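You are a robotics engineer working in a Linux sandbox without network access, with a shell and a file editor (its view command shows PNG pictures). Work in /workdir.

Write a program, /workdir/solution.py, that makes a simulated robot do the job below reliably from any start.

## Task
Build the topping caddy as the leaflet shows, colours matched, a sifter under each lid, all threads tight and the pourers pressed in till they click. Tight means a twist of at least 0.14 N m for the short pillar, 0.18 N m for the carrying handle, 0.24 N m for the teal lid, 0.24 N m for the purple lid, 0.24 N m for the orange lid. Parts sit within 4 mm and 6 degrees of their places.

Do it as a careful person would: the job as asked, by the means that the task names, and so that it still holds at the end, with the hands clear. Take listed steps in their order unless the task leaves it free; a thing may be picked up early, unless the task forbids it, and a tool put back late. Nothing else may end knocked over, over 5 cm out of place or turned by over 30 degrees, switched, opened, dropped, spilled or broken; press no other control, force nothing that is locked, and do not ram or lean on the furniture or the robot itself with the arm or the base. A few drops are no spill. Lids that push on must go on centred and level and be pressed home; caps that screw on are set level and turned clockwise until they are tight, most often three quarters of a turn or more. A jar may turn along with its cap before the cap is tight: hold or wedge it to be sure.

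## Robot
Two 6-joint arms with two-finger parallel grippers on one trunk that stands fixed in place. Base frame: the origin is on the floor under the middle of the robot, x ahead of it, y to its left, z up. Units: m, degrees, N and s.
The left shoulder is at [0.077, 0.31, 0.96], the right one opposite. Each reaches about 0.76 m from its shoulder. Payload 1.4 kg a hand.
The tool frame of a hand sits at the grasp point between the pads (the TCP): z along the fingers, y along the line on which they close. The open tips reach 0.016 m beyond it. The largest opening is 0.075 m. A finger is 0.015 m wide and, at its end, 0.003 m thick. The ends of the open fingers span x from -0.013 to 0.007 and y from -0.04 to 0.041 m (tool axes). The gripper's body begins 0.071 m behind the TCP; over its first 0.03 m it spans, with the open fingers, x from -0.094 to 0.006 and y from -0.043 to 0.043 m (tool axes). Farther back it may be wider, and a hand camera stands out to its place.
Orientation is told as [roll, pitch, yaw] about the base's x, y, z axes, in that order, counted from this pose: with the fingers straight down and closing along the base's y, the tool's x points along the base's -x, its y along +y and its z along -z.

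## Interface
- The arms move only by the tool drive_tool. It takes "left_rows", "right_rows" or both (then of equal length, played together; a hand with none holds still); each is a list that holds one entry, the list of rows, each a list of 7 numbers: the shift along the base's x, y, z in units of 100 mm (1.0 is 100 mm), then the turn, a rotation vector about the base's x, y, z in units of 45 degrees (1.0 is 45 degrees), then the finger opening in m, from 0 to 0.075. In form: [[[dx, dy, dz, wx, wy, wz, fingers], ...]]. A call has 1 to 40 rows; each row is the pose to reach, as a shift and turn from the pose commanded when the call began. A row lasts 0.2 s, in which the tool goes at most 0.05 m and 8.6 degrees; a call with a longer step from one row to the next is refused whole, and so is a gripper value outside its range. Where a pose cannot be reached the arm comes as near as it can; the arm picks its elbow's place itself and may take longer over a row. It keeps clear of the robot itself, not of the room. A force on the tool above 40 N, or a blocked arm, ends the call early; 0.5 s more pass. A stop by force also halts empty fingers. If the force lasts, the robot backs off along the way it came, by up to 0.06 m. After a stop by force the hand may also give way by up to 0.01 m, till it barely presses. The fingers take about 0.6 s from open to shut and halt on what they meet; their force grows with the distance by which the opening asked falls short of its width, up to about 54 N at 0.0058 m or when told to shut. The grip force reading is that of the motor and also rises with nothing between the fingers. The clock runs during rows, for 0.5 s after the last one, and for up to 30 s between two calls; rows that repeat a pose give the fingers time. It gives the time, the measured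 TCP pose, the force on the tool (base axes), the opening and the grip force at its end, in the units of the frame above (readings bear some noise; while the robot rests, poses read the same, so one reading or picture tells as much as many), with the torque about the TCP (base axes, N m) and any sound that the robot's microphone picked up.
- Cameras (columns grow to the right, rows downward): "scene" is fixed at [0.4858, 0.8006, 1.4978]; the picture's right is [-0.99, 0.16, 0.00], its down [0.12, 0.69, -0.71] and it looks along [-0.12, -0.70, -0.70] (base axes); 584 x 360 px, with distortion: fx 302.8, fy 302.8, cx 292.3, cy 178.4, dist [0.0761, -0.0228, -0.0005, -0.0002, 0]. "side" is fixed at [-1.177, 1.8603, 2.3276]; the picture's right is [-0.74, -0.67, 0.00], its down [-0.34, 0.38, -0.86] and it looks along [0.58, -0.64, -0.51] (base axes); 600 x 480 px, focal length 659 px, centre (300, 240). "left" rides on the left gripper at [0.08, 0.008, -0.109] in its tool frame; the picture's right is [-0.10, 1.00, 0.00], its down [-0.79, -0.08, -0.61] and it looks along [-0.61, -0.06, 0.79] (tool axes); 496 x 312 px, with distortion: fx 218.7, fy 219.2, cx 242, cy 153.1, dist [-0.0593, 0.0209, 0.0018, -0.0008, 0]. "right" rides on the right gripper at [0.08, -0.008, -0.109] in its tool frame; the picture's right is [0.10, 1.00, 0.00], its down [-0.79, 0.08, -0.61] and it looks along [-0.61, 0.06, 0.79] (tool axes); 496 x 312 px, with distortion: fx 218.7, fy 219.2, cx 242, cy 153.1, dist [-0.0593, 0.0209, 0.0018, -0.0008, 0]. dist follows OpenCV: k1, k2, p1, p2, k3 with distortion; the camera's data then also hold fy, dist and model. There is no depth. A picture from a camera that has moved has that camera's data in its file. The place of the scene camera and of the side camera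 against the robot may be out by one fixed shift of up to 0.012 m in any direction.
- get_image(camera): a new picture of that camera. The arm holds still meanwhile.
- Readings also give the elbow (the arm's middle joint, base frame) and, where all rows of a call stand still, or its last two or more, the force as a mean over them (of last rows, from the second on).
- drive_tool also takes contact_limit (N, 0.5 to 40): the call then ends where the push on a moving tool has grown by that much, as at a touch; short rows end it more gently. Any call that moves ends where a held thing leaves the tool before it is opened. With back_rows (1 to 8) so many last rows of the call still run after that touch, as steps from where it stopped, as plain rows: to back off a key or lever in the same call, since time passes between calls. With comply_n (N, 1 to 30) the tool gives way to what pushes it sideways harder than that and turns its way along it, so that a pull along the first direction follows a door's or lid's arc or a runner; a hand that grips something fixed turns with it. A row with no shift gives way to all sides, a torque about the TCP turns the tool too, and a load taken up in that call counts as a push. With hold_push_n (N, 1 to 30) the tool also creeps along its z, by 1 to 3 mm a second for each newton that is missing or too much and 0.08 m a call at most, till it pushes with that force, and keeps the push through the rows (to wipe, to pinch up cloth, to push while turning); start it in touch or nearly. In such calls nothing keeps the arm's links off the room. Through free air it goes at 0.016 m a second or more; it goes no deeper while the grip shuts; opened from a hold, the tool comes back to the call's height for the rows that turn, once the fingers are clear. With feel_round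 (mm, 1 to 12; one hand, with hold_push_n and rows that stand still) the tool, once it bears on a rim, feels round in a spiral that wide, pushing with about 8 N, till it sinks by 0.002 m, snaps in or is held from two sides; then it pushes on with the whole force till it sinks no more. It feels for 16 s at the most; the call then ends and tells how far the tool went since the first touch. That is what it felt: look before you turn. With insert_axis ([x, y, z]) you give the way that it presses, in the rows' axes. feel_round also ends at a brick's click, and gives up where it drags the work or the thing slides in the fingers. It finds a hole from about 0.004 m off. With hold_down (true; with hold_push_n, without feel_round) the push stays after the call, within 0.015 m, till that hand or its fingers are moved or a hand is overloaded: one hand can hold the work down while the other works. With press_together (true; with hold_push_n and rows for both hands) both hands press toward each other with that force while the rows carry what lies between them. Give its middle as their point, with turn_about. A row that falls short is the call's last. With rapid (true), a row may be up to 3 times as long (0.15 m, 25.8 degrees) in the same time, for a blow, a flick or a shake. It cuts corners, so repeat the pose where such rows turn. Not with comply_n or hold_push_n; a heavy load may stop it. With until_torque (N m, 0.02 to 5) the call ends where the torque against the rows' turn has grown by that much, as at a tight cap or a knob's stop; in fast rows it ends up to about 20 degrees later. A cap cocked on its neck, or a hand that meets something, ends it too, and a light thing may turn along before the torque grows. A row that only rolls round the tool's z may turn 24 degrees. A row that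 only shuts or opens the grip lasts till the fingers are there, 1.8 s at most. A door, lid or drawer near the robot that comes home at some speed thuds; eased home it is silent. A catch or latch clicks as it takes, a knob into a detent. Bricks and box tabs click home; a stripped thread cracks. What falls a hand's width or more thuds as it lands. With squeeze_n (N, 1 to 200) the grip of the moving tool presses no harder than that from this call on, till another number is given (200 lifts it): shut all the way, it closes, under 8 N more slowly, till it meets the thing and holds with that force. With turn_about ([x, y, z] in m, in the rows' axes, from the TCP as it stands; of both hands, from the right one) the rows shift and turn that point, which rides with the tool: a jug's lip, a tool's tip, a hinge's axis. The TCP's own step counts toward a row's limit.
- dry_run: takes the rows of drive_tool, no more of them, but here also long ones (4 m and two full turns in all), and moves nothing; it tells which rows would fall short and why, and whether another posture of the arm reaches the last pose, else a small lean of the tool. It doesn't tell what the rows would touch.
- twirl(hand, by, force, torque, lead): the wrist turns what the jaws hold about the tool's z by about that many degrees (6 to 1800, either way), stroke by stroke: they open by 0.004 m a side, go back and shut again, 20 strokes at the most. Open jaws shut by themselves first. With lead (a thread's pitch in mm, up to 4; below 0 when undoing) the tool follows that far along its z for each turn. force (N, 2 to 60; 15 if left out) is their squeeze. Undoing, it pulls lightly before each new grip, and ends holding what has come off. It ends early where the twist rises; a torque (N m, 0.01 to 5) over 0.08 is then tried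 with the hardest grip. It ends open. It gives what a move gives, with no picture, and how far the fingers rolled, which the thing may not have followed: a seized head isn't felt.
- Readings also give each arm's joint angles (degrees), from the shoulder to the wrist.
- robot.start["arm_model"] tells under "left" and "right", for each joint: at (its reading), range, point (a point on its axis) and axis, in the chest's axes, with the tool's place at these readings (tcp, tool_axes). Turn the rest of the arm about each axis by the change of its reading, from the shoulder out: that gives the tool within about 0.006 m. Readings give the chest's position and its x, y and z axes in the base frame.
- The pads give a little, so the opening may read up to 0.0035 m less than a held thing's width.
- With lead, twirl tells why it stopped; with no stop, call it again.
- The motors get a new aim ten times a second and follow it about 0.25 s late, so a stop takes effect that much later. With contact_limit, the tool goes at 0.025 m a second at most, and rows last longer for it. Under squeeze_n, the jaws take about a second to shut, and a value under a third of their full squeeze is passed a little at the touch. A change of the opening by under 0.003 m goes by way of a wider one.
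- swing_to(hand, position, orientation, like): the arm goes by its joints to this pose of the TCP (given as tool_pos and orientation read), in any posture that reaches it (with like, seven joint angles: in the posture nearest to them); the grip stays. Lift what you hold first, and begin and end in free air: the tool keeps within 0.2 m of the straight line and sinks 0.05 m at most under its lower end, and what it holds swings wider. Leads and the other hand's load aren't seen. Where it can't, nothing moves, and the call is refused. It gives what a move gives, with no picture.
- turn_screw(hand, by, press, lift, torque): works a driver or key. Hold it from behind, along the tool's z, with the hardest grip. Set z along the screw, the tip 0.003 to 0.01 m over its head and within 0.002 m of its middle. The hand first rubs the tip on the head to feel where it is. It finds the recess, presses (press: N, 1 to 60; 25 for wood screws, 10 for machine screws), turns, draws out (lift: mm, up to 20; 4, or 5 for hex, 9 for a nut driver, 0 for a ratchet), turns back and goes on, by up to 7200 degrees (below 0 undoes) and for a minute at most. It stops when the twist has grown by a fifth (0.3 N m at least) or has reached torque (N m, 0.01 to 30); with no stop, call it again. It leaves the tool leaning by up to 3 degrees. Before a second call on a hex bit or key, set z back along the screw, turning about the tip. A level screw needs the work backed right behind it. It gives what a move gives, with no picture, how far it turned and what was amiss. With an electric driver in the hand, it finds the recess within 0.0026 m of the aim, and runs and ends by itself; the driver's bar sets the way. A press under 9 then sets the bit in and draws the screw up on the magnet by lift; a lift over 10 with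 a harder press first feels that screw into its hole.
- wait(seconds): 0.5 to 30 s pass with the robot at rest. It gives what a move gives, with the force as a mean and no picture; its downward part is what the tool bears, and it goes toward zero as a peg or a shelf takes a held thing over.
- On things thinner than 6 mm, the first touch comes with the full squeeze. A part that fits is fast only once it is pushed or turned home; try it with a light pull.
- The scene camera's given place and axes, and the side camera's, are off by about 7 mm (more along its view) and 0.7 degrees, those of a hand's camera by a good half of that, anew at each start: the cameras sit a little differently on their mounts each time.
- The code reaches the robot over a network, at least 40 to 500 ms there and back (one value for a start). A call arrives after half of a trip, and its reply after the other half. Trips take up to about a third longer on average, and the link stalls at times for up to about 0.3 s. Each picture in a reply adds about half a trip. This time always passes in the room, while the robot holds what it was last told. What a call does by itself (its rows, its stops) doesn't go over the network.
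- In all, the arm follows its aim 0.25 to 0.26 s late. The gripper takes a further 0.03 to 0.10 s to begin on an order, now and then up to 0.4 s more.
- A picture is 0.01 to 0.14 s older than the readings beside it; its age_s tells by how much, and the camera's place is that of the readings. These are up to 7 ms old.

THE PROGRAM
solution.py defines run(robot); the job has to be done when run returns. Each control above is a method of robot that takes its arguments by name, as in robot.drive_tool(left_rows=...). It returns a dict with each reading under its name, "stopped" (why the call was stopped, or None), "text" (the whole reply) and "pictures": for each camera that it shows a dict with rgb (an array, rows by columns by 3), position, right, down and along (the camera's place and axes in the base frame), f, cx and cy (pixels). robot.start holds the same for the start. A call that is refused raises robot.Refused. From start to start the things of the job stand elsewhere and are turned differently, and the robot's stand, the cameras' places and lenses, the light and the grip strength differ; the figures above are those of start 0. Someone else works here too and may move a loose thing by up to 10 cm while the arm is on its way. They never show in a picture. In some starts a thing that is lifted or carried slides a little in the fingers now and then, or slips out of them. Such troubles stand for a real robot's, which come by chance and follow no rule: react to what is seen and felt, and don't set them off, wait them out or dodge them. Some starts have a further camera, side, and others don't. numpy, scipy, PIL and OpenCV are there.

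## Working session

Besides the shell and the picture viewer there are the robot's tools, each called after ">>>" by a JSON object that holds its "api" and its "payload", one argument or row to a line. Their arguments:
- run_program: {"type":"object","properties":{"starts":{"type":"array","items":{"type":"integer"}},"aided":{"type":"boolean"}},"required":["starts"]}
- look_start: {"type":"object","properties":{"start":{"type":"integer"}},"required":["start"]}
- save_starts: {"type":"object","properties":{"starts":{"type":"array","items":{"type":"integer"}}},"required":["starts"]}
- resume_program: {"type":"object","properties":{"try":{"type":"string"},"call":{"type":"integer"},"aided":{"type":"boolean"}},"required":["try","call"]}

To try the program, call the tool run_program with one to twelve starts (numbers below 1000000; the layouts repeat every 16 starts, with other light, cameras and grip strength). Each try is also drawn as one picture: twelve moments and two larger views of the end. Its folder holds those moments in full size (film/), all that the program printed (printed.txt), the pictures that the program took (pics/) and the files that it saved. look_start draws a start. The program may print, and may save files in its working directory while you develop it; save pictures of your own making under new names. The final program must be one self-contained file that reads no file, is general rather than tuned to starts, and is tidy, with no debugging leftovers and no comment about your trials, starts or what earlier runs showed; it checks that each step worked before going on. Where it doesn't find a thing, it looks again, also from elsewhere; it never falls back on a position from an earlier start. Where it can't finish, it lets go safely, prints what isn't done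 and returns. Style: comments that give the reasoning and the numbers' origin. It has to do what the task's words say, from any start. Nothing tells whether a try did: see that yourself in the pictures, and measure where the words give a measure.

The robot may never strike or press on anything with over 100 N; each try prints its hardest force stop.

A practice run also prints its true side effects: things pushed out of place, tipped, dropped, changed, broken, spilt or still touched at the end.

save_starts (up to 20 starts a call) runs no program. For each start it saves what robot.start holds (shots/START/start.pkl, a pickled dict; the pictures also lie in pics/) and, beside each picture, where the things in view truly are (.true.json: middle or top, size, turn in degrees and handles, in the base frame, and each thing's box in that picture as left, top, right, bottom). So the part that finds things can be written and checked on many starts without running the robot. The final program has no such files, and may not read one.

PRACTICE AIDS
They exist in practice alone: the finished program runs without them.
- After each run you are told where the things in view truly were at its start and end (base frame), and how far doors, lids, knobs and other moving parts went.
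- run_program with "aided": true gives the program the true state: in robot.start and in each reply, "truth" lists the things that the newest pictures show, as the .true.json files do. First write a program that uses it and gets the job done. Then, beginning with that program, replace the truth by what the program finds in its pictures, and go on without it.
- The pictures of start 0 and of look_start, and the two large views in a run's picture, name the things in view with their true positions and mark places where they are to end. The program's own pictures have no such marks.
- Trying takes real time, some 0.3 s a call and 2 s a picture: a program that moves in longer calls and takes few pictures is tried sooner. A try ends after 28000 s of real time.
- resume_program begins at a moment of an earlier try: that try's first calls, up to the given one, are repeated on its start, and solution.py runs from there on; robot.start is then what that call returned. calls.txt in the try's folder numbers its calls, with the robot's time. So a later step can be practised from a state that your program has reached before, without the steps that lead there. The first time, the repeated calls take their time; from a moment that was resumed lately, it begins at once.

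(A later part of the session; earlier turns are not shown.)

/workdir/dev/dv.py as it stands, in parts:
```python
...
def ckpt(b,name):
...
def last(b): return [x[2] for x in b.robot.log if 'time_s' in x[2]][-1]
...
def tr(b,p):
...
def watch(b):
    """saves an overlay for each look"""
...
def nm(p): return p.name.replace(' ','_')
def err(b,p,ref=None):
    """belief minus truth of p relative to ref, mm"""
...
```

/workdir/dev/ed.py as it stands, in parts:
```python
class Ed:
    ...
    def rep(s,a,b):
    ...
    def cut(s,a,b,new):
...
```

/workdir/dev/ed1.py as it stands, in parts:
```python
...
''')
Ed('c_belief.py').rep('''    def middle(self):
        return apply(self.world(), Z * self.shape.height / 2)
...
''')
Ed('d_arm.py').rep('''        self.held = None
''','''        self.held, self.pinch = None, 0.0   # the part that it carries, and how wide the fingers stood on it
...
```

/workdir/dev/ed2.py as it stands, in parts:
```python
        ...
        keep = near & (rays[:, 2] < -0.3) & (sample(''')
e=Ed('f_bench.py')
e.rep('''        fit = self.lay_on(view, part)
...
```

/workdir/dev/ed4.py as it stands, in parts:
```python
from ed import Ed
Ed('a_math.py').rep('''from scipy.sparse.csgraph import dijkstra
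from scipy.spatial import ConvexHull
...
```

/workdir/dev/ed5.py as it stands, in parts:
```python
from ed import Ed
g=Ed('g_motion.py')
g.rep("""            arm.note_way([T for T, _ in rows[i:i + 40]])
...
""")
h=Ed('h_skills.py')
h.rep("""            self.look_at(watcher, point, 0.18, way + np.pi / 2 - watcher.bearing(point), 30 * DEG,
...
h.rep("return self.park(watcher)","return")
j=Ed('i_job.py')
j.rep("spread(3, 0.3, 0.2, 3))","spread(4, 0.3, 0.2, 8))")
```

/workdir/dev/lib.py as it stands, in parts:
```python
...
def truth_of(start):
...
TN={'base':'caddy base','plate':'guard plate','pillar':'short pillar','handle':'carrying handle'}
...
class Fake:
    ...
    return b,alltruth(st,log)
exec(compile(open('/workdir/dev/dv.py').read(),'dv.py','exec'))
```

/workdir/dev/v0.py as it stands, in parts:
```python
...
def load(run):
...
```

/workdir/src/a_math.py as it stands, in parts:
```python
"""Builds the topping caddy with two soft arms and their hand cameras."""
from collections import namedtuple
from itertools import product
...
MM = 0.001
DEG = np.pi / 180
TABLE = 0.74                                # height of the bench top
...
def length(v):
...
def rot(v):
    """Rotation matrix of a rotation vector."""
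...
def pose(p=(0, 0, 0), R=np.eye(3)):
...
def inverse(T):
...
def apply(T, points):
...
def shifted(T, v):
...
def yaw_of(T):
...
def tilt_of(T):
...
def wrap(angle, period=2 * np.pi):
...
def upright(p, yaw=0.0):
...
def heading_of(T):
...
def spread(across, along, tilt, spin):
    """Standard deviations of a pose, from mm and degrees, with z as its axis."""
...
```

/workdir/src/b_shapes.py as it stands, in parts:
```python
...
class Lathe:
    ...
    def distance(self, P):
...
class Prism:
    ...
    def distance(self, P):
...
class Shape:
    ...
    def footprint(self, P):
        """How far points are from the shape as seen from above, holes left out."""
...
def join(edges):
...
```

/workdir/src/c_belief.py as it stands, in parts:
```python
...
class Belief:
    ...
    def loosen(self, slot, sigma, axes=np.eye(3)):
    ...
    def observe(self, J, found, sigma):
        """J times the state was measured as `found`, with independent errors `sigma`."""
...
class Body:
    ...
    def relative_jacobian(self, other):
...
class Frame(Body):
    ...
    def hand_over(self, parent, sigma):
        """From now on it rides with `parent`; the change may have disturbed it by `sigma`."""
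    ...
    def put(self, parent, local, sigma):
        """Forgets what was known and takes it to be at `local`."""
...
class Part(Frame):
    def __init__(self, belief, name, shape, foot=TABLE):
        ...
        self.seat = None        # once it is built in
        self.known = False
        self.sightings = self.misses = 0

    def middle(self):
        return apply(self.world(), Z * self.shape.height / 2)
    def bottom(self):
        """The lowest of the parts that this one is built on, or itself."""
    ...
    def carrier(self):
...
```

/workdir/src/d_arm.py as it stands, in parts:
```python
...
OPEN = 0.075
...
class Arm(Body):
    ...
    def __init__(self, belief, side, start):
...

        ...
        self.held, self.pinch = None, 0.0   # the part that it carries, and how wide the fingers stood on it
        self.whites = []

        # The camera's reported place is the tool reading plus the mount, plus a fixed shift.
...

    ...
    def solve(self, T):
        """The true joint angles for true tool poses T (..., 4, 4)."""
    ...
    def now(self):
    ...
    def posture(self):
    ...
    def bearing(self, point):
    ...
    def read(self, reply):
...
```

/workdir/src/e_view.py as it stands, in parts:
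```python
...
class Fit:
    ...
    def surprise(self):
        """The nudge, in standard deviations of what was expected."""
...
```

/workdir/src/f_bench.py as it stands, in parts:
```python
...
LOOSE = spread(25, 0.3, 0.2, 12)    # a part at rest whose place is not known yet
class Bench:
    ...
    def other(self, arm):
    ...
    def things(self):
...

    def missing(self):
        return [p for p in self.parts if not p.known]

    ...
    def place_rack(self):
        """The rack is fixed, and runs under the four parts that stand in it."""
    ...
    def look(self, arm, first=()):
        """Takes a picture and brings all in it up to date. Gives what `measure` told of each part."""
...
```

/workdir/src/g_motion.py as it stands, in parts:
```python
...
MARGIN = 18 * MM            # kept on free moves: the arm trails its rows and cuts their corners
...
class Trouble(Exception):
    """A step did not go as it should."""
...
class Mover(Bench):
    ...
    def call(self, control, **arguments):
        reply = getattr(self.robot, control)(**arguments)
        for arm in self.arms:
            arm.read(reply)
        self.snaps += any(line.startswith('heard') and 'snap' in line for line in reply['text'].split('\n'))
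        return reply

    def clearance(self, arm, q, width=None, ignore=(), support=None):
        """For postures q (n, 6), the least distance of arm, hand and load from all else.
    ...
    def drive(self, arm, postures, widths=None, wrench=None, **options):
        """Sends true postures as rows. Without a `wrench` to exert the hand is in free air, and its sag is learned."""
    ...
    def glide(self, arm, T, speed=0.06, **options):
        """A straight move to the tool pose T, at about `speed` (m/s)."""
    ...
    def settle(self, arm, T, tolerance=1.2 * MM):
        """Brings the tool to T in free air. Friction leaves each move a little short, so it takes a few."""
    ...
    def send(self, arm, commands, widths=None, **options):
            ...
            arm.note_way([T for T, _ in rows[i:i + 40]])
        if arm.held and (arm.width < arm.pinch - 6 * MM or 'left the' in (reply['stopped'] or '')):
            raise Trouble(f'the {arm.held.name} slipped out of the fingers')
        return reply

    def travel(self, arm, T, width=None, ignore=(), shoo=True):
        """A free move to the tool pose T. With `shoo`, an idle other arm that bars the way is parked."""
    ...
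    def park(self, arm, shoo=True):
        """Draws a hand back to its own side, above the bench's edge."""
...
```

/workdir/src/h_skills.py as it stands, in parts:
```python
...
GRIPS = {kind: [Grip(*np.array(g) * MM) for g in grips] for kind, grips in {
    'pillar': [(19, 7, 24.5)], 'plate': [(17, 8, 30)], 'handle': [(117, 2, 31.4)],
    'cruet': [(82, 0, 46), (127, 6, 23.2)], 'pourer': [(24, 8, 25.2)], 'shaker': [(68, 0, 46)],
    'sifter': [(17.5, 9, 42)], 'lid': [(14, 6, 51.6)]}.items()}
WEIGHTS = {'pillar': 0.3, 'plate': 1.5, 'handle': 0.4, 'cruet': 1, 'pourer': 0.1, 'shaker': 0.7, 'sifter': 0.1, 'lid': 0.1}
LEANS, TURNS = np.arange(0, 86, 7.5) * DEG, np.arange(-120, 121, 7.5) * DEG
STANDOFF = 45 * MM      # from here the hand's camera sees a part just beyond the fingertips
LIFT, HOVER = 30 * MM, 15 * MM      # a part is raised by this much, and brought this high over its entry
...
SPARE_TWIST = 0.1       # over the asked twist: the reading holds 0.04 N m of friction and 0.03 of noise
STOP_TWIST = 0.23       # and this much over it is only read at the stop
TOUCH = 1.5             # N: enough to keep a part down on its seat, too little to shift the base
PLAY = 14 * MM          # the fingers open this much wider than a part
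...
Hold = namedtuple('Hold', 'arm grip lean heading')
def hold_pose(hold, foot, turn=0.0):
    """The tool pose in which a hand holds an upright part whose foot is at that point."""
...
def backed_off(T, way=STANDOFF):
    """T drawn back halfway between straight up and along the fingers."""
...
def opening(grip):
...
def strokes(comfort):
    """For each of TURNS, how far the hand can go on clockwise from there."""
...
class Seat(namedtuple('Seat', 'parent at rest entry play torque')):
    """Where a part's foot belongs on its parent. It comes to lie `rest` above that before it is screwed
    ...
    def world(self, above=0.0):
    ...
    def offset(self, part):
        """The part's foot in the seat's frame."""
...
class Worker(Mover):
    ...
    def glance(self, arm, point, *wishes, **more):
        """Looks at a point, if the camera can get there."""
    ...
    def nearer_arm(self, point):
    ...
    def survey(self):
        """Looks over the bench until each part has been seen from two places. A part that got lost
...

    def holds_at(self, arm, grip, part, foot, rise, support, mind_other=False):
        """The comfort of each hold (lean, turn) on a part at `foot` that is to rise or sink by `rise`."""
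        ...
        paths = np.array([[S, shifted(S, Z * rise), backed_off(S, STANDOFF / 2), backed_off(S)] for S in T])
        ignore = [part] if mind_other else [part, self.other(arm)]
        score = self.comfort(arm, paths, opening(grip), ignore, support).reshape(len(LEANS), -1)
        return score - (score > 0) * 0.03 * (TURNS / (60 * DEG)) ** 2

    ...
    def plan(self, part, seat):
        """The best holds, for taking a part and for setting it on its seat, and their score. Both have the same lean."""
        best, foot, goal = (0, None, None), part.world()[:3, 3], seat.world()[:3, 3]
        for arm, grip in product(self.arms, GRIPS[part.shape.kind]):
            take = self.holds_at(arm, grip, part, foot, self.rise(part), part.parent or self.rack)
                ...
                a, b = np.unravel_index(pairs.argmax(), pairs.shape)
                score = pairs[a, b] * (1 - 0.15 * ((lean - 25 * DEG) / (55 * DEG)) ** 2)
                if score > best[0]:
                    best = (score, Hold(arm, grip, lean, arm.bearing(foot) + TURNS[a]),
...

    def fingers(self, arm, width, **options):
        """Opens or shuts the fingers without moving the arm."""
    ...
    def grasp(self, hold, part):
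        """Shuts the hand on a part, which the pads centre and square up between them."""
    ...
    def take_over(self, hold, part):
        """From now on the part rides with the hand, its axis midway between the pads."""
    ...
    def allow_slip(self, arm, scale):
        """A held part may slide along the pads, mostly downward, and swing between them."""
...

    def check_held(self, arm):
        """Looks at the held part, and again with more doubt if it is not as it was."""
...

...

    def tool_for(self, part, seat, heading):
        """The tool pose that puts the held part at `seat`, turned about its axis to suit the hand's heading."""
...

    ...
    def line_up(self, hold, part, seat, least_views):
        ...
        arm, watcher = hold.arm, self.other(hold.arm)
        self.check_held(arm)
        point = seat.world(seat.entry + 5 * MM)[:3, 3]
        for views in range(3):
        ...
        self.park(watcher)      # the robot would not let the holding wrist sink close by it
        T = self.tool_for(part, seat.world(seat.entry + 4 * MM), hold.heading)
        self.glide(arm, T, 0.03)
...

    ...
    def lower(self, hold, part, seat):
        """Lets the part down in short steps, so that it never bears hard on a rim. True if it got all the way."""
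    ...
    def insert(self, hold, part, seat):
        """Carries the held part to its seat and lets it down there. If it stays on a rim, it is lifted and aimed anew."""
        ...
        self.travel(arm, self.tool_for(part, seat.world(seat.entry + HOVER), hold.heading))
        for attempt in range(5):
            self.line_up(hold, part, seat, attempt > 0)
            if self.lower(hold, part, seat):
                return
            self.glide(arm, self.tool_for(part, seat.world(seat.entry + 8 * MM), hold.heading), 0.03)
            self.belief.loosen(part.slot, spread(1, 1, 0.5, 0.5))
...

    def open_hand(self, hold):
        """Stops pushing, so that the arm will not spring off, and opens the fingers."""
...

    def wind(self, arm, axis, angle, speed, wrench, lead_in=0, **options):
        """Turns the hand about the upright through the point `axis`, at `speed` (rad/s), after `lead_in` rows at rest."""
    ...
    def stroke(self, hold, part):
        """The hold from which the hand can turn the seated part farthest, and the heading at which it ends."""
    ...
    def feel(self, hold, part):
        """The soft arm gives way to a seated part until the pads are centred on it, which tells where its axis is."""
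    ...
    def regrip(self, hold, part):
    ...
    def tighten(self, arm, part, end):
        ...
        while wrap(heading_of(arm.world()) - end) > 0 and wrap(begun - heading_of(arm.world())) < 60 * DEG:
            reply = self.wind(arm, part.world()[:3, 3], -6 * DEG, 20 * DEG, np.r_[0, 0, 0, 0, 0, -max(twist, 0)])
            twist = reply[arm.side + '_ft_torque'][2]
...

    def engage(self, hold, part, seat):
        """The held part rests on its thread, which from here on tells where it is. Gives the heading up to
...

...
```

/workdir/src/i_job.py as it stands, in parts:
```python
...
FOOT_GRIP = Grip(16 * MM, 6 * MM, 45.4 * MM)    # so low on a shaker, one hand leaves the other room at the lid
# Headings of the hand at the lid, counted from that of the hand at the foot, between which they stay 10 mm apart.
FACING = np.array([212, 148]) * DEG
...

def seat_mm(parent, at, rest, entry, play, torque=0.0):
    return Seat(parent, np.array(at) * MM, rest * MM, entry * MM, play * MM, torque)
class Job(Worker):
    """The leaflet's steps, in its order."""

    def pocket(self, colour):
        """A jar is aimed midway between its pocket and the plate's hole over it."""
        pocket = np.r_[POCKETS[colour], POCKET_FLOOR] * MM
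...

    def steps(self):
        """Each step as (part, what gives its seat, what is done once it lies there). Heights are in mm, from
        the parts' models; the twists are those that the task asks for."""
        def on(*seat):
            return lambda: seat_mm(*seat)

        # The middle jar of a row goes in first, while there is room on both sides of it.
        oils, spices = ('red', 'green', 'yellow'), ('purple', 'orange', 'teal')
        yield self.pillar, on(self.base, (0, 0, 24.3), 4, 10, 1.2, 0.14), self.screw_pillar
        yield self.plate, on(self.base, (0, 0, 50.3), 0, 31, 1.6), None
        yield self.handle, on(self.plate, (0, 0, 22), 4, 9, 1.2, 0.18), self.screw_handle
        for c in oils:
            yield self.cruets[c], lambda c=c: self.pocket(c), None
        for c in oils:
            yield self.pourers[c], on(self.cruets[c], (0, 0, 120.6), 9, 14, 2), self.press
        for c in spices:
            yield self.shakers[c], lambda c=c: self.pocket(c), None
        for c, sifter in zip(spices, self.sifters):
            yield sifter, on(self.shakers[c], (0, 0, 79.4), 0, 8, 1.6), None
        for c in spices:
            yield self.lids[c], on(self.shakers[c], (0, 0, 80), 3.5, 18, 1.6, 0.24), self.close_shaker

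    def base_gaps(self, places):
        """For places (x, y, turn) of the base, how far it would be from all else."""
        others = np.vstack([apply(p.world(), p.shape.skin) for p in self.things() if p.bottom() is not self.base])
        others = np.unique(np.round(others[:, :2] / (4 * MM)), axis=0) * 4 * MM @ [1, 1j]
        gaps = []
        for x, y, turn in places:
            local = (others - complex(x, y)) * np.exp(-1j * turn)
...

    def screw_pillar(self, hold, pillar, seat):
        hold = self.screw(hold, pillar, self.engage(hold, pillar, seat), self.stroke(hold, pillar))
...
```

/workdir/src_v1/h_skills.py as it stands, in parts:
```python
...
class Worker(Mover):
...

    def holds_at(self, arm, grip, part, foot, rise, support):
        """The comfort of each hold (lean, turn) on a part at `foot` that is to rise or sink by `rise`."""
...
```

View /workdir/v/a.png

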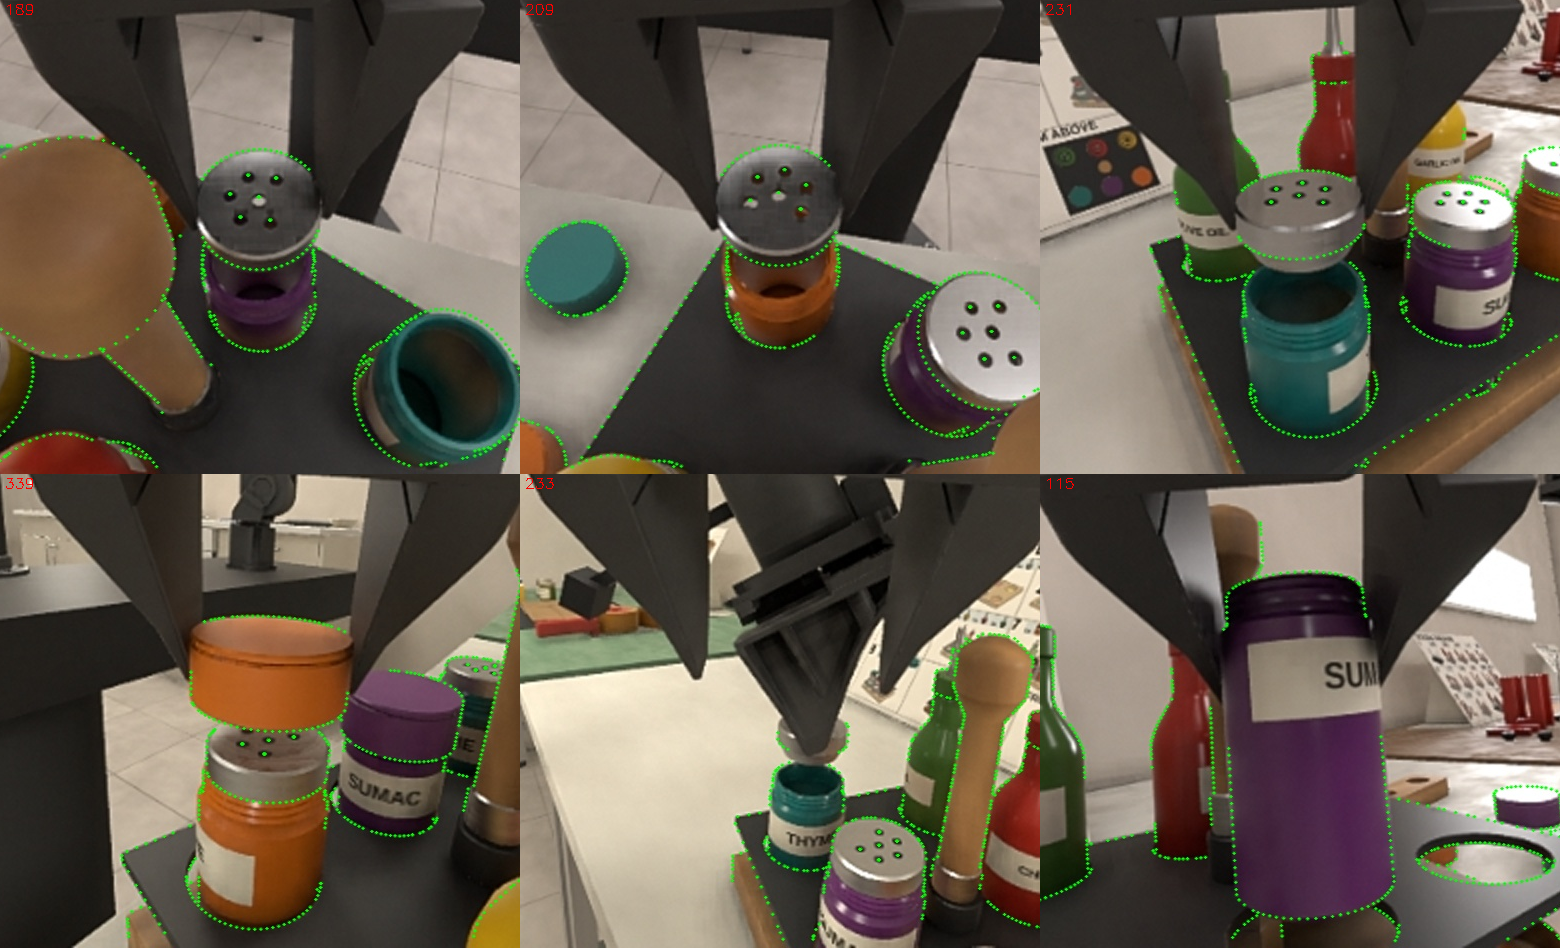

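```bash
cd /workdir/dev; rm -rf ../src_v2; cp -r ../src ../src_v2; cat > ed6.py <<'E'
from ed import Ed
c=Ed('c_belief.py')
c.rep("""        self.sightings = self.misses = 0
""","""        self.sightings = self.misses = 0
        self.tried = []         # the holds that have been used on it in this step
""")
d=Ed('d_arm.py')
d.rep("""        self.whites = []
""","""        self.origin = None                  # the hold in which it took that part up, and the part's pose then
        self.whites = []
""")
f=Ed('f_bench.py')
f.rep("""    def missing(self):""","""    def family(self, part):
        \"\"\"A part and all that is built on it.\"\"\"
        return [part] + [p for child in self.parts if child.parent is part for p in self.family(child)]

    def missing(self):""")
g=Ed('g_motion.py')
g.rep("""        reply = getattr(self.robot, control)(**arguments)
""","""        try:
            reply = getattr(self.robot, control)(**arguments)
        except self.robot.Refused as refusal:
            raise Trouble(f'the robot refused a move: {refusal}') from None
""")
g.rep("""        if arm.held and (arm.width < arm.pinch - 6 * MM or 'left the' in (reply['stopped'] or '')):
            raise Trouble(f'the {arm.held.name} slipped out of the fingers')
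        return reply
""","""        self.check_grips(reply)
        return reply

    def check_grips(self, reply):
        \"\"\"Fingers that have closed in have lost their part, which is then sought below them.\"\"\"
        for arm in self.arms:
            part = arm.held
            if part and arm.width < arm.pinch - 6 * MM:
                arm.held, arm.load, part.seat, part.known = None, 0.0, None, False
                part.put(None, upright(np.r_[part.middle()[:2], TABLE]), LOOSE)
                raise Trouble(f'the {part.name} slipped out of the fingers')
""")
g.rep("self.check_grips(reply)","self.check_grips()").rep("def check_grips(self, reply)","def check_grips(self)")

h=Ed('h_skills.py')
h.rep("""    'sifter': [(17.5, 9, 42)], 'lid': [(14, 6, 51.6)]}.items()}""","""    'sifter': [(17.5, 9, 42)], 'lid': [(14, 6, 51.6)], 'closed shaker': [(94, 6, 51.6)]}.items()}""")
h.rep("""        ignore = [part] if mind_other else [part, self.other(arm)]
        score = self.comfort(arm, paths, opening(grip), ignore, support).reshape(len(LEANS), -1)""",
"""        score = self.comfort(arm, paths, opening(grip), self.family(part) + [self.other(arm)], support).reshape(len(LEANS), -1)""")
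h.rep("foot, rise, support, mind_other=False):","foot, rise, support):")
h.rep("""        for arm, grip in product(self.arms, GRIPS[part.shape.kind]):""","""        kind = 'closed shaker' if self.family(part)[-1].shape.kind == 'lid' and part.shape.kind == 'shaker' else part.shape.kind
        for arm, grip in product(self.arms, GRIPS[kind]):""")
h.rep("""                score = pairs[a, b] * (1 - 0.15 * ((lean - 25 * DEG) / (55 * DEG)) ** 2)
""","""                # The hand's own camera judges a fit best at a middling lean. What has failed before counts less.
                score = pairs[a, b] * (1 - 0.2 * ((lean - 33 * DEG) / (40 * DEG)) ** 2)
                score *= 0.6 ** sum(h.arm is arm and abs(h.lean - lean) < 10 * DEG for h in part.tried)
""")
h.cut("    def check_held(self, arm):","    def tool_for(",'''    def check_held(self, arm, eye=None):
        """Looks at the held part, and again with more doubt if it is not as it was. Gives what was seen."""
        for scale in (1, 6):
            self.allow_slip(arm, scale)
            seen = self.look(eye or arm, [arm.held])
            if seen[arm.held] is not False:
                break
        return seen

    def approach(self, hold, part):
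        """Brings the open hand to a part, makes sure by sight that it is still there, and shuts the fingers on it."""
        arm = hold.arm
        part.tried.append(hold)
        self.park(self.other(arm))
        self.travel(arm, backed_off(hold_pose(hold, part.world()[:3, 3])), opening(hold.grip))
        seen = self.look(arm, self.family(part))
        if not any(seen.get(p) for p in self.family(part.bottom())):
            part.known = part.parent is not None
            raise Trouble(f'the {part.name} is not where it was')
        T = hold_pose(hold, part.world()[:3, 3])
        self.glide(arm, backed_off(T, 25 * MM))
        self.glide(arm, T, 0.04)
        self.settle(arm, T, 1.6 * MM)
        self.grasp(hold, part)

    def pick(self, hold, part):
        arm, rise = hold.arm, self.rise(part)
        self.approach(hold, part)
        arm.origin = hold, part.world()
        self.take_over(hold, part)
        self.glide(arm, shifted(arm.world(), Z * rise), 0.04)

''')
h.cut("        self.check_held(arm)\n        point =","        T = self.tool_for(part, seat.world(seat.entry + 4 * MM), hold.heading)",'''        caddy, point = self.family(self.base), seat.world(seat.entry + 5 * MM)[:3, 3]
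        seen = self.check_held(arm)
        there = any(seen.get(p) for p in caddy)
        for views in range(3):
            doubt, way = self.doubt(part, seat)
            self.note('doubt', doubt, way)  # DEV
            if there and views >= least_views and doubt < seat.play * 0.6:
                break
            seen = self.glance(watcher, point, 0.18, way + np.pi / 2 - watcher.bearing(point), 30 * DEG,
                               ignore=[part, seat.parent], radius=min(part.shape.radius, 25 * MM))
            there = there or any(seen.get(p) for p in caddy)
            if self.doubt(part, seat)[0] > 0.9 * doubt:     # another look from there would not help
                break
        self.park(watcher)      # the robot would not let the holding wrist sink close by it
        if not there:
            raise Trouble('the caddy is not where it was')
''')
h.rep("""            if self.lower(hold, part, seat):
                return
""","""            if self.lower(hold, part, seat):
                return self.set_in(arm, seat)
""")
h.rep("for attempt in range(5):\n            self.line_up","for attempt in range(4):\n            self.line_up")
h.rep('''    def open_hand(self, hold):''','''    def set_in(self, arm, seat):
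        """The held part has got down to its seat, which from here on tells where it is."""
        part, across = arm.held, seat.play / MM / 3
        self.belief.observe(part.relative_jacobian(seat.parent)[:3], seat.world(seat.rest)[:3, 3] - part.world()[:3, 3],
                            spread(2 * across, 2, 0, 0)[:3])
        yaw = yaw_of(inverse(seat.world()) @ part.world())
        # It sinks by `rest` as it is fastened, and turns if it has a thread.
        part.put(seat.parent, upright(seat.at + Z * seat.rest / 2, yaw), spread(across, 0.3 + seat.rest / MM / 4, 0.4, 15 if seat.torque else 2))
        part.seat, arm.held = seat, None

    def open_hand(self, hold):''')
h.rep("""            reply = self.wind(arm, part.world()[:3, 3], -6 * DEG, 20 * DEG,""","""            step = (6 if twist < part.seat.torque + SPARE_TWIST else 4) * DEG
            reply = self.wind(arm, part.world()[:3, 3], -step, 20 * DEG,""")
h.cut("    def engage(self",None,'''    def first_stroke(self, hold, part):
        """The heading up to which the hand can turn a seated part as it holds it now."""
        arm, foot = hold.arm, part.world()[:3, 3]
        comfort = self.holds_at(arm, hold.grip, part, foot, 0, part.parent)[np.argmin(np.abs(LEANS - hold.lean))]
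        return hold.heading - strokes(comfort)[np.argmin(np.abs(TURNS + arm.bearing(foot) - hold.heading))]

    def screw(self, hold, part, end, next_stroke, push=TOUCH):
        """Turns a part clockwise, stroke by stroke, until it is tight. The first stroke ends at the heading `end`."""
        arm, run = hold.arm, 0.0
        while run < LONGEST_THREAD:
            run += max(wrap(heading_of(arm.world()) - end), 45 * DEG)
            while wrap(heading_of(arm.world()) - end) > 8 * DEG:
                reply = self.wind(arm, part.world()[:3, 3], wrap(end - heading_of(arm.world())), 35 * DEG,
                                  np.r_[0, 0, -push, 0, 0, 0], until_torque=0.2)
                self.note('stroke', arm, part)  # DEV
                self.feel(hold, part)
                if not reply['stopped']:
                    break
                if self.tighten(arm, part, end):
                    self.fasten(part)
                    return hold
            hold, end = next_stroke
            self.regrip(hold, part)
        raise Trouble(f'the {part.name} does not get tight')

    def fasten(self, part):
        part.put(part.parent, pose(part.seat.at), spread(0.3, 0.3, 0.3, 15))
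        part.fast = True

    def leave(self, hold, part):
        """Lets go of a part, draws back and looks at it."""
        self.open_hand(hold)
        self.belief.loosen(part.bottom().slot, spread(1, 0, 0, 0.5))
        self.glide(hold.arm, backed_off(hold.arm.world()))
        return self.look(hold.arm, self.family(part))

    def set_down(self, hold, part, T):
        """Stands the held part on the bench or in the rack, at the pose T."""
        arm = hold.arm
        self.travel(arm, self.tool_for(part, shifted(T, Z * LIFT), hold.heading))
        self.check_held(arm)
        self.settle(arm, self.tool_for(part, shifted(T, Z * 20 * MM), hold.heading))
        self.glide(arm, self.tool_for(part, shifted(T, -Z * 3 * MM), hold.heading), 0.025, wrench=np.zeros(6))
        part.put(None, upright(np.r_[part.world()[:2, 3], T[2, 3]], yaw_of(part.world())), spread(4, 0.3, 0.2, 3))
        arm.held = None
        self.leave(hold, part)

    def stage(self, part, seat):
        """Moves a part to a free spot from which it can be taken to its seat."""
        here = part.local
        spots = np.array([(x, y, TABLE) for x in np.arange(0.35, 0.6, 0.04) for y in np.arange(-0.36, 0.4, 0.04)])
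        gaps = np.min([p.shape.footprint(apply(inverse(p.world()), spots)) for p in self.things() if p is not part], 0)
        for spot in spots[np.argsort(np.abs(spots[:, 1]) / 4 - np.minimum(gaps, 0.08))[:8]]:
            part.local = pose(spot)
            onward = self.plan(part, seat)[0]
            part.local = here
            score, take, give = self.plan(part, Seat(None, spot, 0, LIFT - HOVER, 0, 0)) if onward else (0, None, None)
            if score:
                self.pick(take, part)
                return self.set_down(give, part, pose(spot))
        raise Trouble(f'neither arm can take the {part.name} to its place')

    def let_go(self, arm):
        """Frees a hand, whatever it was doing. What it holds goes back to where it came from."""
        part = arm.held
        if part and part.seat:
            self.insert(arm.origin[0], part, part.seat)
        elif part:
            return self.set_down(arm.origin[0], part, arm.origin[1])
        arm.load = 0.0
        if self.clearance(arm, arm.posture()[None])[0] < MARGIN:
            self.glide(arm, arm.world(), wrench=np.zeros(6))
            if arm.aim < arm.width - MM:
                self.fingers(arm, min(arm.width + PLAY, OPEN))
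            self.glide(arm, backed_off(arm.world()), 0.04)
''')
h.rep("TOUCH = 1.5 ","LONGEST_THREAD = 2600 * DEG     # 4 mm at a pitch of 1 mm, a turn to find its start, and half as much again\nTOUCH = 1.5 ")
c.rep("""        self.known = False
""","""        self.fast = False       # once it is screwed or pressed home
        self.known = False
""")

j=Ed('i_job.py')
j.cut("# Headings of the hand at the lid","def seat_mm",'''# The hand at the lid turns through this much. Its heading stays 120 to 240 degrees from that of the hand
# at the foot, which keeps the two 12 mm apart.
LAST_STROKE = 50 * DEG
FACINGS = np.array([170, 190, 205, 220, 240]) * DEG
TRIES = 5               # at each step
Meeting = namedtuple('Meeting', 'foot heading facing')
# `seat` gives the part's seat when the time has come; `on_the_way` is done while it is in the air, `finish` once it lies there.
Step = namedtuple('Step', 'part seat finish on_the_way', defaults=(None, None))


class Undone(Trouble):
    """The step before this one has to be done again."""


''')
j.cut("    def steps(self):","    def base_gaps(",'''    def steps(self):
        """Heights are in mm, from the parts' models; the twists are those that the task asks for."""
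        def on(*seat):
            return lambda: seat_mm(*seat)

        def pocket(colour):
            return lambda: self.pocket(colour)

        # The middle jar of a row goes in first, while there is room on both sides of it.
        oils, spices = ('red', 'green', 'yellow'), ('purple', 'orange', 'teal')
        yield Step(self.pillar, on(self.base, (0, 0, 24.3), 4, 10, 1.2, 0.14), self.screw_pillar)
        yield Step(self.plate, on(self.base, (0, 0, 50.3), 0, 31, 1.6))
        yield Step(self.handle, on(self.plate, (0, 0, 22), 4, 9, 1.2, 0.18), self.screw_handle)
        for c in oils:
            yield Step(self.cruets[c], pocket(c))
        for c in oils:
            yield Step(self.pourers[c], on(self.cruets[c], (0, 0, 120.6), 9, 14, 2), self.press)
        for c in spices:
            yield Step(self.shakers[c], pocket(c))
        for c, sifter in zip(spices, self.sifters):
            yield Step(sifter, on(self.shakers[c], (0, 0, 79.4), 0, 8, 1.6))
        # A shaker spins in its pocket long before its lid is tight, and there is no room there for a second hand.
        # So the lid is run down in place, and the shaker is lifted out for the last twist and put back.
        for c in spices:
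            yield Step(self.lids[c], on(self.shakers[c], (0, 0, 80), 3.5, 18, 1.6, 0.24), self.run_down)
            yield Step(self.shakers[c], pocket(c), on_the_way=self.tighten_aloft)

''')
j.cut("    def screw_pillar(self",None,'''    def screw_in(self, hold, part):
        self.feel(hold, part)
        return self.screw(hold, part, self.first_stroke(hold, part), self.stroke(hold, part))

    def screw_pillar(self, hold, pillar):
        """Once it is tight, the pillar serves as a knob by which to slide the base to the work place."""
        hold = self.screw_in(hold, pillar)
        self.checkpoint('tight', hold)  # DEV
        for goal in self.way_to_work():
            hold = self.slide(hold, goal)
        # The slide may have eased the pillar off its stop, and then the handle would turn it with the plate.
        hold, end = self.stroke(hold, pillar)
        self.regrip(hold, pillar)
        hold = self.screw(hold, pillar, end, (hold, end))
        self.belief.loosen(self.base.slot, spread(1, 0, 0, 3))
        return hold

    def screw_handle(self, hold, handle):
        hold = self.screw_in(hold, handle)
        for part in (self.base, self.plate):
            self.belief.loosen(part.slot, spread(0.3, 0, 0, 2))
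        return hold

    def press(self, hold, pourer):
        """Presses a pourer in, harder and harder (N) till it has snapped, and once more."""
        arm = hold.arm
        for push in (3, 6, 9, 12):
            snapped = self.snaps
            self.drive(arm, arm.solve([arm.world()] * 3), wrench=np.r_[0, 0, -push, 0, 0, 0])
            self.note('press', arm, pourer, pourer.seat, push)  # DEV
            if snapped and push > 3:
                self.fasten(pourer)
                return hold
        raise Trouble(f'the {pourer.name} does not snap in')

    def run_down(self, hold, lid):
        """Runs a lid down its thread while the shaker stands in its pocket."""
        self.parts = [p for p in self.parts if p is lid or p.parent is not lid.parent]      # the sifter is out of sight now
        self.feel(hold, lid)
        arm, end, next_stroke, run = hold.arm, self.first_stroke(hold, lid), self.stroke(hold, lid), 0.0
        for _ in range(30):
            begun = heading_of(arm.world())
            if wrap(begun - end) > 8 * DEG:
                ahead = rot(Z * (begun + wrap(end - begun) / 2)) @ X
                self.wind(arm, lid.world()[:3, 3], wrap(end - begun), 35 * DEG, np.r_[LID_PUSH @ [ahead, -Z], 0, 0, 0], 2)
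                self.note('stroke', arm, lid)  # DEV
                run += wrap(begun - heading_of(arm.world()))
            if run > LID_RUN:
                break
            hold, end = next_stroke
            self.regrip(hold, lid)
        lid.put(lid.parent, pose(lid.seat.at), spread(0.3, 0.5, 0.3, 15))
        return hold

    def meeting(self, hold, shaker):
        """Where the shaker can hang by its lid, as low as may be, for the other hand to take it by the foot."""
        arm, helper = hold.arm, self.other(hold.arm)
        options = [Meeting(np.array([x, y, TABLE + z]), -helper.sign * heading * DEG, facing) for z, heading, x, y, facing in product(
            (0.13, 0.16, 0.19, 0.22, 0.25), (105, 90, 75, 60), (0.30, 0.33, 0.36, 0.39), (-0.08, -0.04, 0, 0.04, 0.08), FACINGS)]
        ignore = self.family(shaker) + self.arms
        low = [hold_pose(Hold(helper, FOOT_GRIP, np.pi / 2, m.heading), m.foot) for m in options]
        score = self.comfort(helper, np.array([[T, shifted(T, -STANDOFF * T[:3, 2])] for T in low]), opening(FOOT_GRIP), ignore, None)
        high = [[hold_pose(hold._replace(heading=m.heading + m.facing - a), m.foot) for a in (0, LAST_STROKE)] for m in options]
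        score = np.minimum(score, self.comfort(arm, np.array(high), opening(hold.grip), ignore, None))
        for p in self.things():
            if p not in ignore:
                gaps = p.shape.distance(apply(inverse(p.world()), np.array([m.foot for m in options]))) - shaker.shape.radius
                score = np.minimum(score, gaps / MARGIN)
        best = np.argmax(score - (score > 0) * [m.foot[2] - TABLE + 0.2 * abs(m.facing - np.pi - LAST_STROKE / 2) for m in options]
                         + (score > 0))
        self.note('meeting', score[best], options[best])  # DEV
        if score[best] <= 0:
            raise Trouble(f'there is no room for both hands on the {shaker.name}')
        return options[best]

    def tighten_aloft(self, whole, shaker):
        """One hand has lifted the shaker by its lid; the other holds its foot against the last twist."""
        arm, helper, lid = whole.arm, self.other(whole.arm), self.family(shaker)[-1]
        if lid.fast:
            return
        meeting = self.meeting(whole, shaker)
        top = whole._replace(grip=GRIPS['lid'][0], heading=meeting.heading + meeting.facing)
        low, end = Hold(helper, FOOT_GRIP, np.pi / 2, meeting.heading), top.heading - LAST_STROKE
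        self.travel(arm, self.tool_for(shaker, pose(meeting.foot), top.heading))
        T = hold_pose(low, shaker.world()[:3, 3])
        self.travel(helper, shifted(T, -STANDOFF * T[:3, 2]), opening(FOOT_GRIP))
        seen = self.check_held(arm, helper)
        if seen[shaker] is False and self.check_held(arm)[shaker] is False:
            lid.hand_over(arm, spread(0.3, 0.3, 0.3, 0))
            shaker.put(self.base, pose(shaker.seat.at), spread(1, 0.3, 0.4, 15))
            arm.held, arm.origin = lid, (arm.origin[0]._replace(grip=top.grip), None)
            raise Undone(f'the {shaker.name} does not hang from its lid')
        try:
            T = hold_pose(low, shaker.world()[:3, 3])
            self.glide(helper, T, 0.04)
            self.settle(helper, T)
            self.grasp(low, shaker)
            self.take_over(low, shaker)
            arm.held, arm.load = None, 0.0
            self.checkpoint('both', (top, end, whole, low))  # DEV
            self.screw(top, lid, end, (top, end), 0.0)
        finally:
            if helper.held:
                self.glide(arm, arm.world(), wrench=np.zeros(6))
                self.grasp(top, lid)
                self.take_over(whole, shaker)
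                helper.held = None
            self.open_hand(low)
            self.glide(helper, shifted(helper.world(), -STANDOFF * helper.world()[:3, 2]))
        self.check_held(arm, helper)
        self.park(helper)

    def check_seated(self, part, seen):
        """A part that is not fastened has to be seen on its seat."""
        for turn in (0, 40 * DEG):
            if not any(seen.get(p) for p in self.family(part)):
                self.belief.loosen(part.slot, spread(2, 3, 2, 5))
                seen = self.glance(self.nearer_arm(part.middle()), part.middle(), 0.2 + part.shape.size / 2, turn, ignore=self.family(part))
        if not any(seen.get(p) for p in self.family(part)):
            raise Trouble(f'the {part.name} is not on its seat')
        # The task allows 4 mm and 6 degrees. The jars only pass the plate if it is turned by under 2 degrees.
        askew = part is self.plate and abs(wrap(yaw_of(part.local), np.pi)) > 1.5 * DEG
        if askew or length(part.seat.offset(part)) > 4 * MM or tilt_of(part.local) > 5 * DEG:
            raise Trouble(f'the {part.name} does not sit right')

    def fit(self, step):
        """Does a step, or what is left of it."""
        part, seat = step.part, step.seat()
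        score, take, hold = self.plan(part, seat)
        if not score and not part.seat:
            self.stage(part, seat)
            score, take, hold = self.plan(part, seat)
        if not score:
            raise Trouble(f'neither arm can get at the {part.name}')
        if part.seat and step.finish:
            self.approach(hold, part)
        else:
            self.pick(take, part)
            if step.on_the_way:
                step.on_the_way(hold, part)
            self.insert(hold, part, seat)
        self.checkpoint('in', hold)  # DEV
        if step.finish:
            hold = step.finish(hold, part)
        seen = self.leave(hold, part)
        if not step.finish:
            self.check_seated(part, seen)

    def free_hands(self):
        for arm in sorted(self.arms, key=lambda a: a.held is not None):
            self.let_go(arm)

    def recover(self):
        """Frees the hands, makes sure of the caddy's place, and finds whatever is lost."""
        self.free_hands()
        self.belief.loosen(self.base.slot, spread(3, 0, 0, 3))
        for turn in (0, 30 * DEG, -30 * DEG):
            seen = self.glance(self.nearer_arm(self.base.middle()), self.base.middle(), 0.33, turn, ignore=self.family(self.base))
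            if seen.get(self.base) or seen.get(self.plate) and self.plate.seat:
                break
        else:
            self.base.known = False
        self.survey()

    def build(self):
        """Works through the steps. Where one goes wrong, the scene is looked over and the step is taken up again."""
        steps, troubles, shaken = list(self.steps()), Counter(), False
        self.survey()
        self.checkpoint('survey')  # DEV
        while self.done < len(steps):
            step = steps[self.done]
            try:
                if shaken:
                    self.recover()
                self.fit(step)
            except Trouble as trouble:
                troubles[step] += 1
                if troubles[step] == TRIES:
                    raise
                print(f'{trouble}; trying again')
                self.note('trouble', trouble)  # DEV
                self.done, shaken = self.done - isinstance(trouble, Undone), True
            else:
                self.done, shaken, self.snaps, step.part.tried = self.done + 1, False, 0, []
                self.note('done', step.part)  # DEV

    def checkpoint(self, *what):  # DEV
        pass  # DEV


def run(robot):
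    job = Job(robot)
    try:
        job.build()
        print('the caddy is built')
    except Trouble as trouble:
        print(f'giving up: {trouble}')
        print('not done:', ', '.join(dict.fromkeys(step.part.name for step in list(job.steps())[job.done:])))
    for clear in (job.free_hands, lambda: job.park(job.left), lambda: job.park(job.right)):
        try:
            clear()
        except Trouble as trouble:
            print(f'could not get the hands clear: {trouble}')
''')
j.rep('''    """The leaflet's steps, in its order."""
''','''    """The leaflet's steps, in its order."""

    done = 0        # how many of them
''')
Ed('a_math.py').rep("from collections import namedtuple","from collections import Counter, namedtuple")
E
PYTHONPATH=. python3 ed6.py
cat >> dv.py <<'E'
import time
def logged(b):
    cur=b.__dict__.get('cur',{}); t0=time.time()
    def P(*a): print('[%d]'%len(b.robot.log),*a)
    def note(what,*a):
        if what=='plan':
            cur['p']=a[0]; P('plan',a[0].name,'%.2f'%a[1],*([a[2].arm.side,'h %.0f lean %.0f head %.0f -> %.0f'%(a[2].grip.height/MM,a[2].lean/DEG,a[2].heading/DEG,a[3].heading/DEG)] if a[1] else []))
        if what=='measure' and a[2].shown and (a[1] is cur.get('p') or a[1].carrier() or a[1] is b.base or a[2].shown>14 and a[2].surprise()>=5):
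            f=a[2]; P('   see',a[0].camera.parent.side[0],a[1].name,'%d/%d'%(f.matched,f.shown),'s %.1f'%f.surprise(),(f.nudge/U).round(1))
        if what=='twist': print('     twist',a[2],'%.1f'%(heading_of(a[0].world())/DEG),tr(b,a[1]),tr(b,a[1].parent))
        if what=='stroke': P('   stroke %.0f'%(heading_of(a[0].world())/DEG),last(b)[a[0].side+'_ft_torque'][2],last(b)[a[0].side+'_wrist_force'],'STOP' if last(b)['stopped'] else '',tr(b,a[1]),tr(b,a[1].parent))
        if what=='doubt': print('    doubt %.2f at %.0f'%(a[0]/MM,a[1]/DEG))
        if what=='lowered': P('   lowered to %.1f'%(a[3]/MM),(a[2].offset(a[1])/MM).round(1),'err',err(b,a[1],a[2].parent),'F',last(b)[a[0].side+'_wrist_force'])
        if what=='drag': P('   drag',(a[0]/U).round(1),tr(b,b.base),tr(b,b.pillar))
        if what=='press': P('   press',a[3],b.snaps,(a[2].offset(a[1])/MM).round(1))
        if what=='meeting': P('   meeting %.2f'%a[0],a[1].foot,'%.0f %.0f'%(a[1].heading/DEG,a[1].facing/DEG))
        if what=='drive' and a[1]['stopped'] and 'torque' not in a[1]['stopped']: P('   STOPPED',a[1]['stopped'])
        if what=='drive':
            h=[l for l in a[1]['text'].split('\n') if l.startswith('heard')]
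            if h: P('   ',h)
        if what=='trouble': P('TROUBLE',a[0]); b.checkpoint('trouble%d'%len(b.robot.log))
        if what=='done':
            p=a[0]; P('DONE',p.name,(p.seat.offset(p)/MM).round(1),tr(b,p),tr(b,p.parent),tr(b,b.base),'wall %.0f cpu %.0f'%(time.time()-t0,time.process_time())); b.checkpoint('done%d'%b.done)
    b.note=note; watch(b)
    def checkpoint(name,*extra):
        b.extra=extra; del b.checkpoint; ckpt(b,name if name[:4] in('done','trou','surv') else '%s_%s'%(nm(cur['p']),name)); b.checkpoint=checkpoint
    b.checkpoint=checkpoint; b.cur=cur
def whole(r,b=None,skip_survey=False):
    b=b or Job(r)
    if 'note' not in b.__dict__: logged(b)
    global Job
E
python3 - <<'E'
s=open('/workdir/dev/dv.py').read()
s=s[:s.index('def whole(r')]+'''def whole(r,b=None):
    if b is None: b=Job(r); logged(b)
    g=dict(globals()); g['Job']=lambda r:b
    type(run)(run.__code__,g)(r)
    if b.done<21: raise RuntimeError('stopped at step %d'%b.done)
'''
open('/workdir/dev/dv.py','w').write(s)
E
cat > virt.py <<'E'
# virtual execution of the plan on the true layouts
from lib import *
import sys,time
def setup(n):
    s0=pickle.load(open('/workdir/shots/0/start.pkl','rb')); r=Fake(); r.start=s0; b=Job(r); truth=truth_of(n); sift=[t for t in truth if t['name']=='sifter insert']
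    f=glob.glob(f'/workdir/runs/028_start{n+16}/ck_survey.pkl') or glob.glob('/workdir/runs/009_start0/ck_survey.pkl'); old=pickle.load(open(f[0],'rb'))
    off=np.array([t for t in truth if t['name']=='carrying handle'][0]['centre'])-old.handle.world()[:3,3]
    for p,o in zip(b.parts,old.parts):
        c=[t for t in truth if t['name']==TN.get(p.name,p.name)]
        t=c[0] if c else (sift.pop() if 'sifter' in p.name and sift else None)
        if t is None: t=dict(centre=o.world()[:3,3]+off if o.world()[1,3]<0 else [.4,-.33],yaw=0)
        p.local=upright([*t['centre'][:2],p.foot],t['yaw']*DEG)
        p.known=True; p.sightings=3
    b.place_rack(); return b
if __name__=='__main__':
  for n in map(int,sys.argv[1:]):
    b=setup(n); t0=time.time(); out=[]; print(n,end=' ')
    for part,seat,fin,way in b.steps():
        seat=seat(); s,take,give=b.plan(part,seat)
        o='%s%s %.1f'%(part.name[0] if ' ' in part.name else '',part.shape.kind[:3],s)+(' %s%d'%(take.arm.side[0].upper(),take.lean/DEG) if s else ' XXX')
        part.parent,part.local,part.seat=seat.parent,pose(seat.at),seat
        if part is b.pillar:
            W=b.way_to_work(); T=W[-1]; b.base.local=T
        if part.shape.kind=='lid': b.parts=[p for p in b.parts if p is part or p.parent is not part.parent]
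        if way and s:
            try:
                M=[]; b.note=lambda w,*a: w=='meeting' and M.append(' M%.1f %s %d %d'%(a[0],(a[1].foot*100).round().astype(int),a[1].heading/DEG,a[1].facing/DEG))
                b.meeting(give,part); o+=M[0]
            except Trouble as x: o+=str(x)
            s=.1
        if s<.6 or part.shape.kind=='sifter': out.append(o)
    print(' | '.join(out),'%.0fs'%(time.time()-t0),flush=True)
E
(python3 virt.py 0 2 4 6 > /tmp/v1.txt 2>&1 &) ; python3 virt.py 1 3 5 7; sleep 5; cat /tmp/v1.txt
```

```text
1 ssif 1.0 L37 | ssif 1.0 L29 | ssif 1.0 L29 | psha 1.0 L45 M1.0 [30  4 96] 90 220 | osha 1.0 L29 M1.0 [30  8 93] 90 220 | tsha 1.0 L37 M1.0 [30  4 96] 90 220 17s
3 ssif 1.0 L37 | ssif 1.0 L29 | ssif 1.0 L37 | psha 1.0 L45 M1.0 [30  4 96] 90 220 | osha 1.0 L29 M1.0 [30  8 93] 90 220 | tsha 1.0 L29 M1.0 [30  4 96] 90 220 16s
5 ssif 1.0 L37 | ssif 1.0 L29 | ssif 1.0 L29 | psha 1.0 L45 M1.0 [30  4 96] 90 220 | osha 1.0 L29 M1.0 [30  8 93] 90 220 | tsha 1.0 L37 M1.0 [30  4 96] 90 220 17s
7 ssif 1.0 L37 | ssif 1.0 L29 | ssif 1.0 L29 | psha 1.0 L45 M1.0 [30  4 96] 90 220 | osha 1.0 L29 M1.0 [30  8 93] 90 220 | tsha 1.0 L37 M1.0 [30  4 96] 90 220 17s
0 ssif 1.0 L37 | ssif 1.0 L29 | ssif 1.0 L29 | psha 1.0 L45 M1.0 [30  4 96] 90 220 | osha 1.0 L29 M1.0 [30  8 93] 90 220 | tsha 1.0 L29 M1.0 [30  4 96] 90 220 17s
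2 ssif 1.0 L37 | ssif 1.0 L29 | ssif 1.0 L29 | psha 1.0 L45 M1.0 [30  8 93] 90 220 | osha 1.0 L29 M1.0 [30  8 93] 90 220 | tsha 1.0 L37 M0.9 [30  4 93] 90 205 16s
4 ssif 1.0 L37 | ssif 1.0 L29 | ssif 1.0 L29 | psha 1.0 L45 M1.0 [30  4 96] 90 220 | osha 1.0 L29 M1.0 [30  8 93] 90 220 | tsha 1.0 L37 M1.0 [30  4 96] 90 220 17s
6 ssif 1.0 L37 | ssif 1.0 L29 | ssif 1.0 L29 | psha 1.0 L45 M1.0 [30  4 96] 90 220 | osha 1.0 L29 M1.0 [30  8 93] 90 220 | tsha 1.0 L29 M1.0 [30  4 96] 90 220 16s
```

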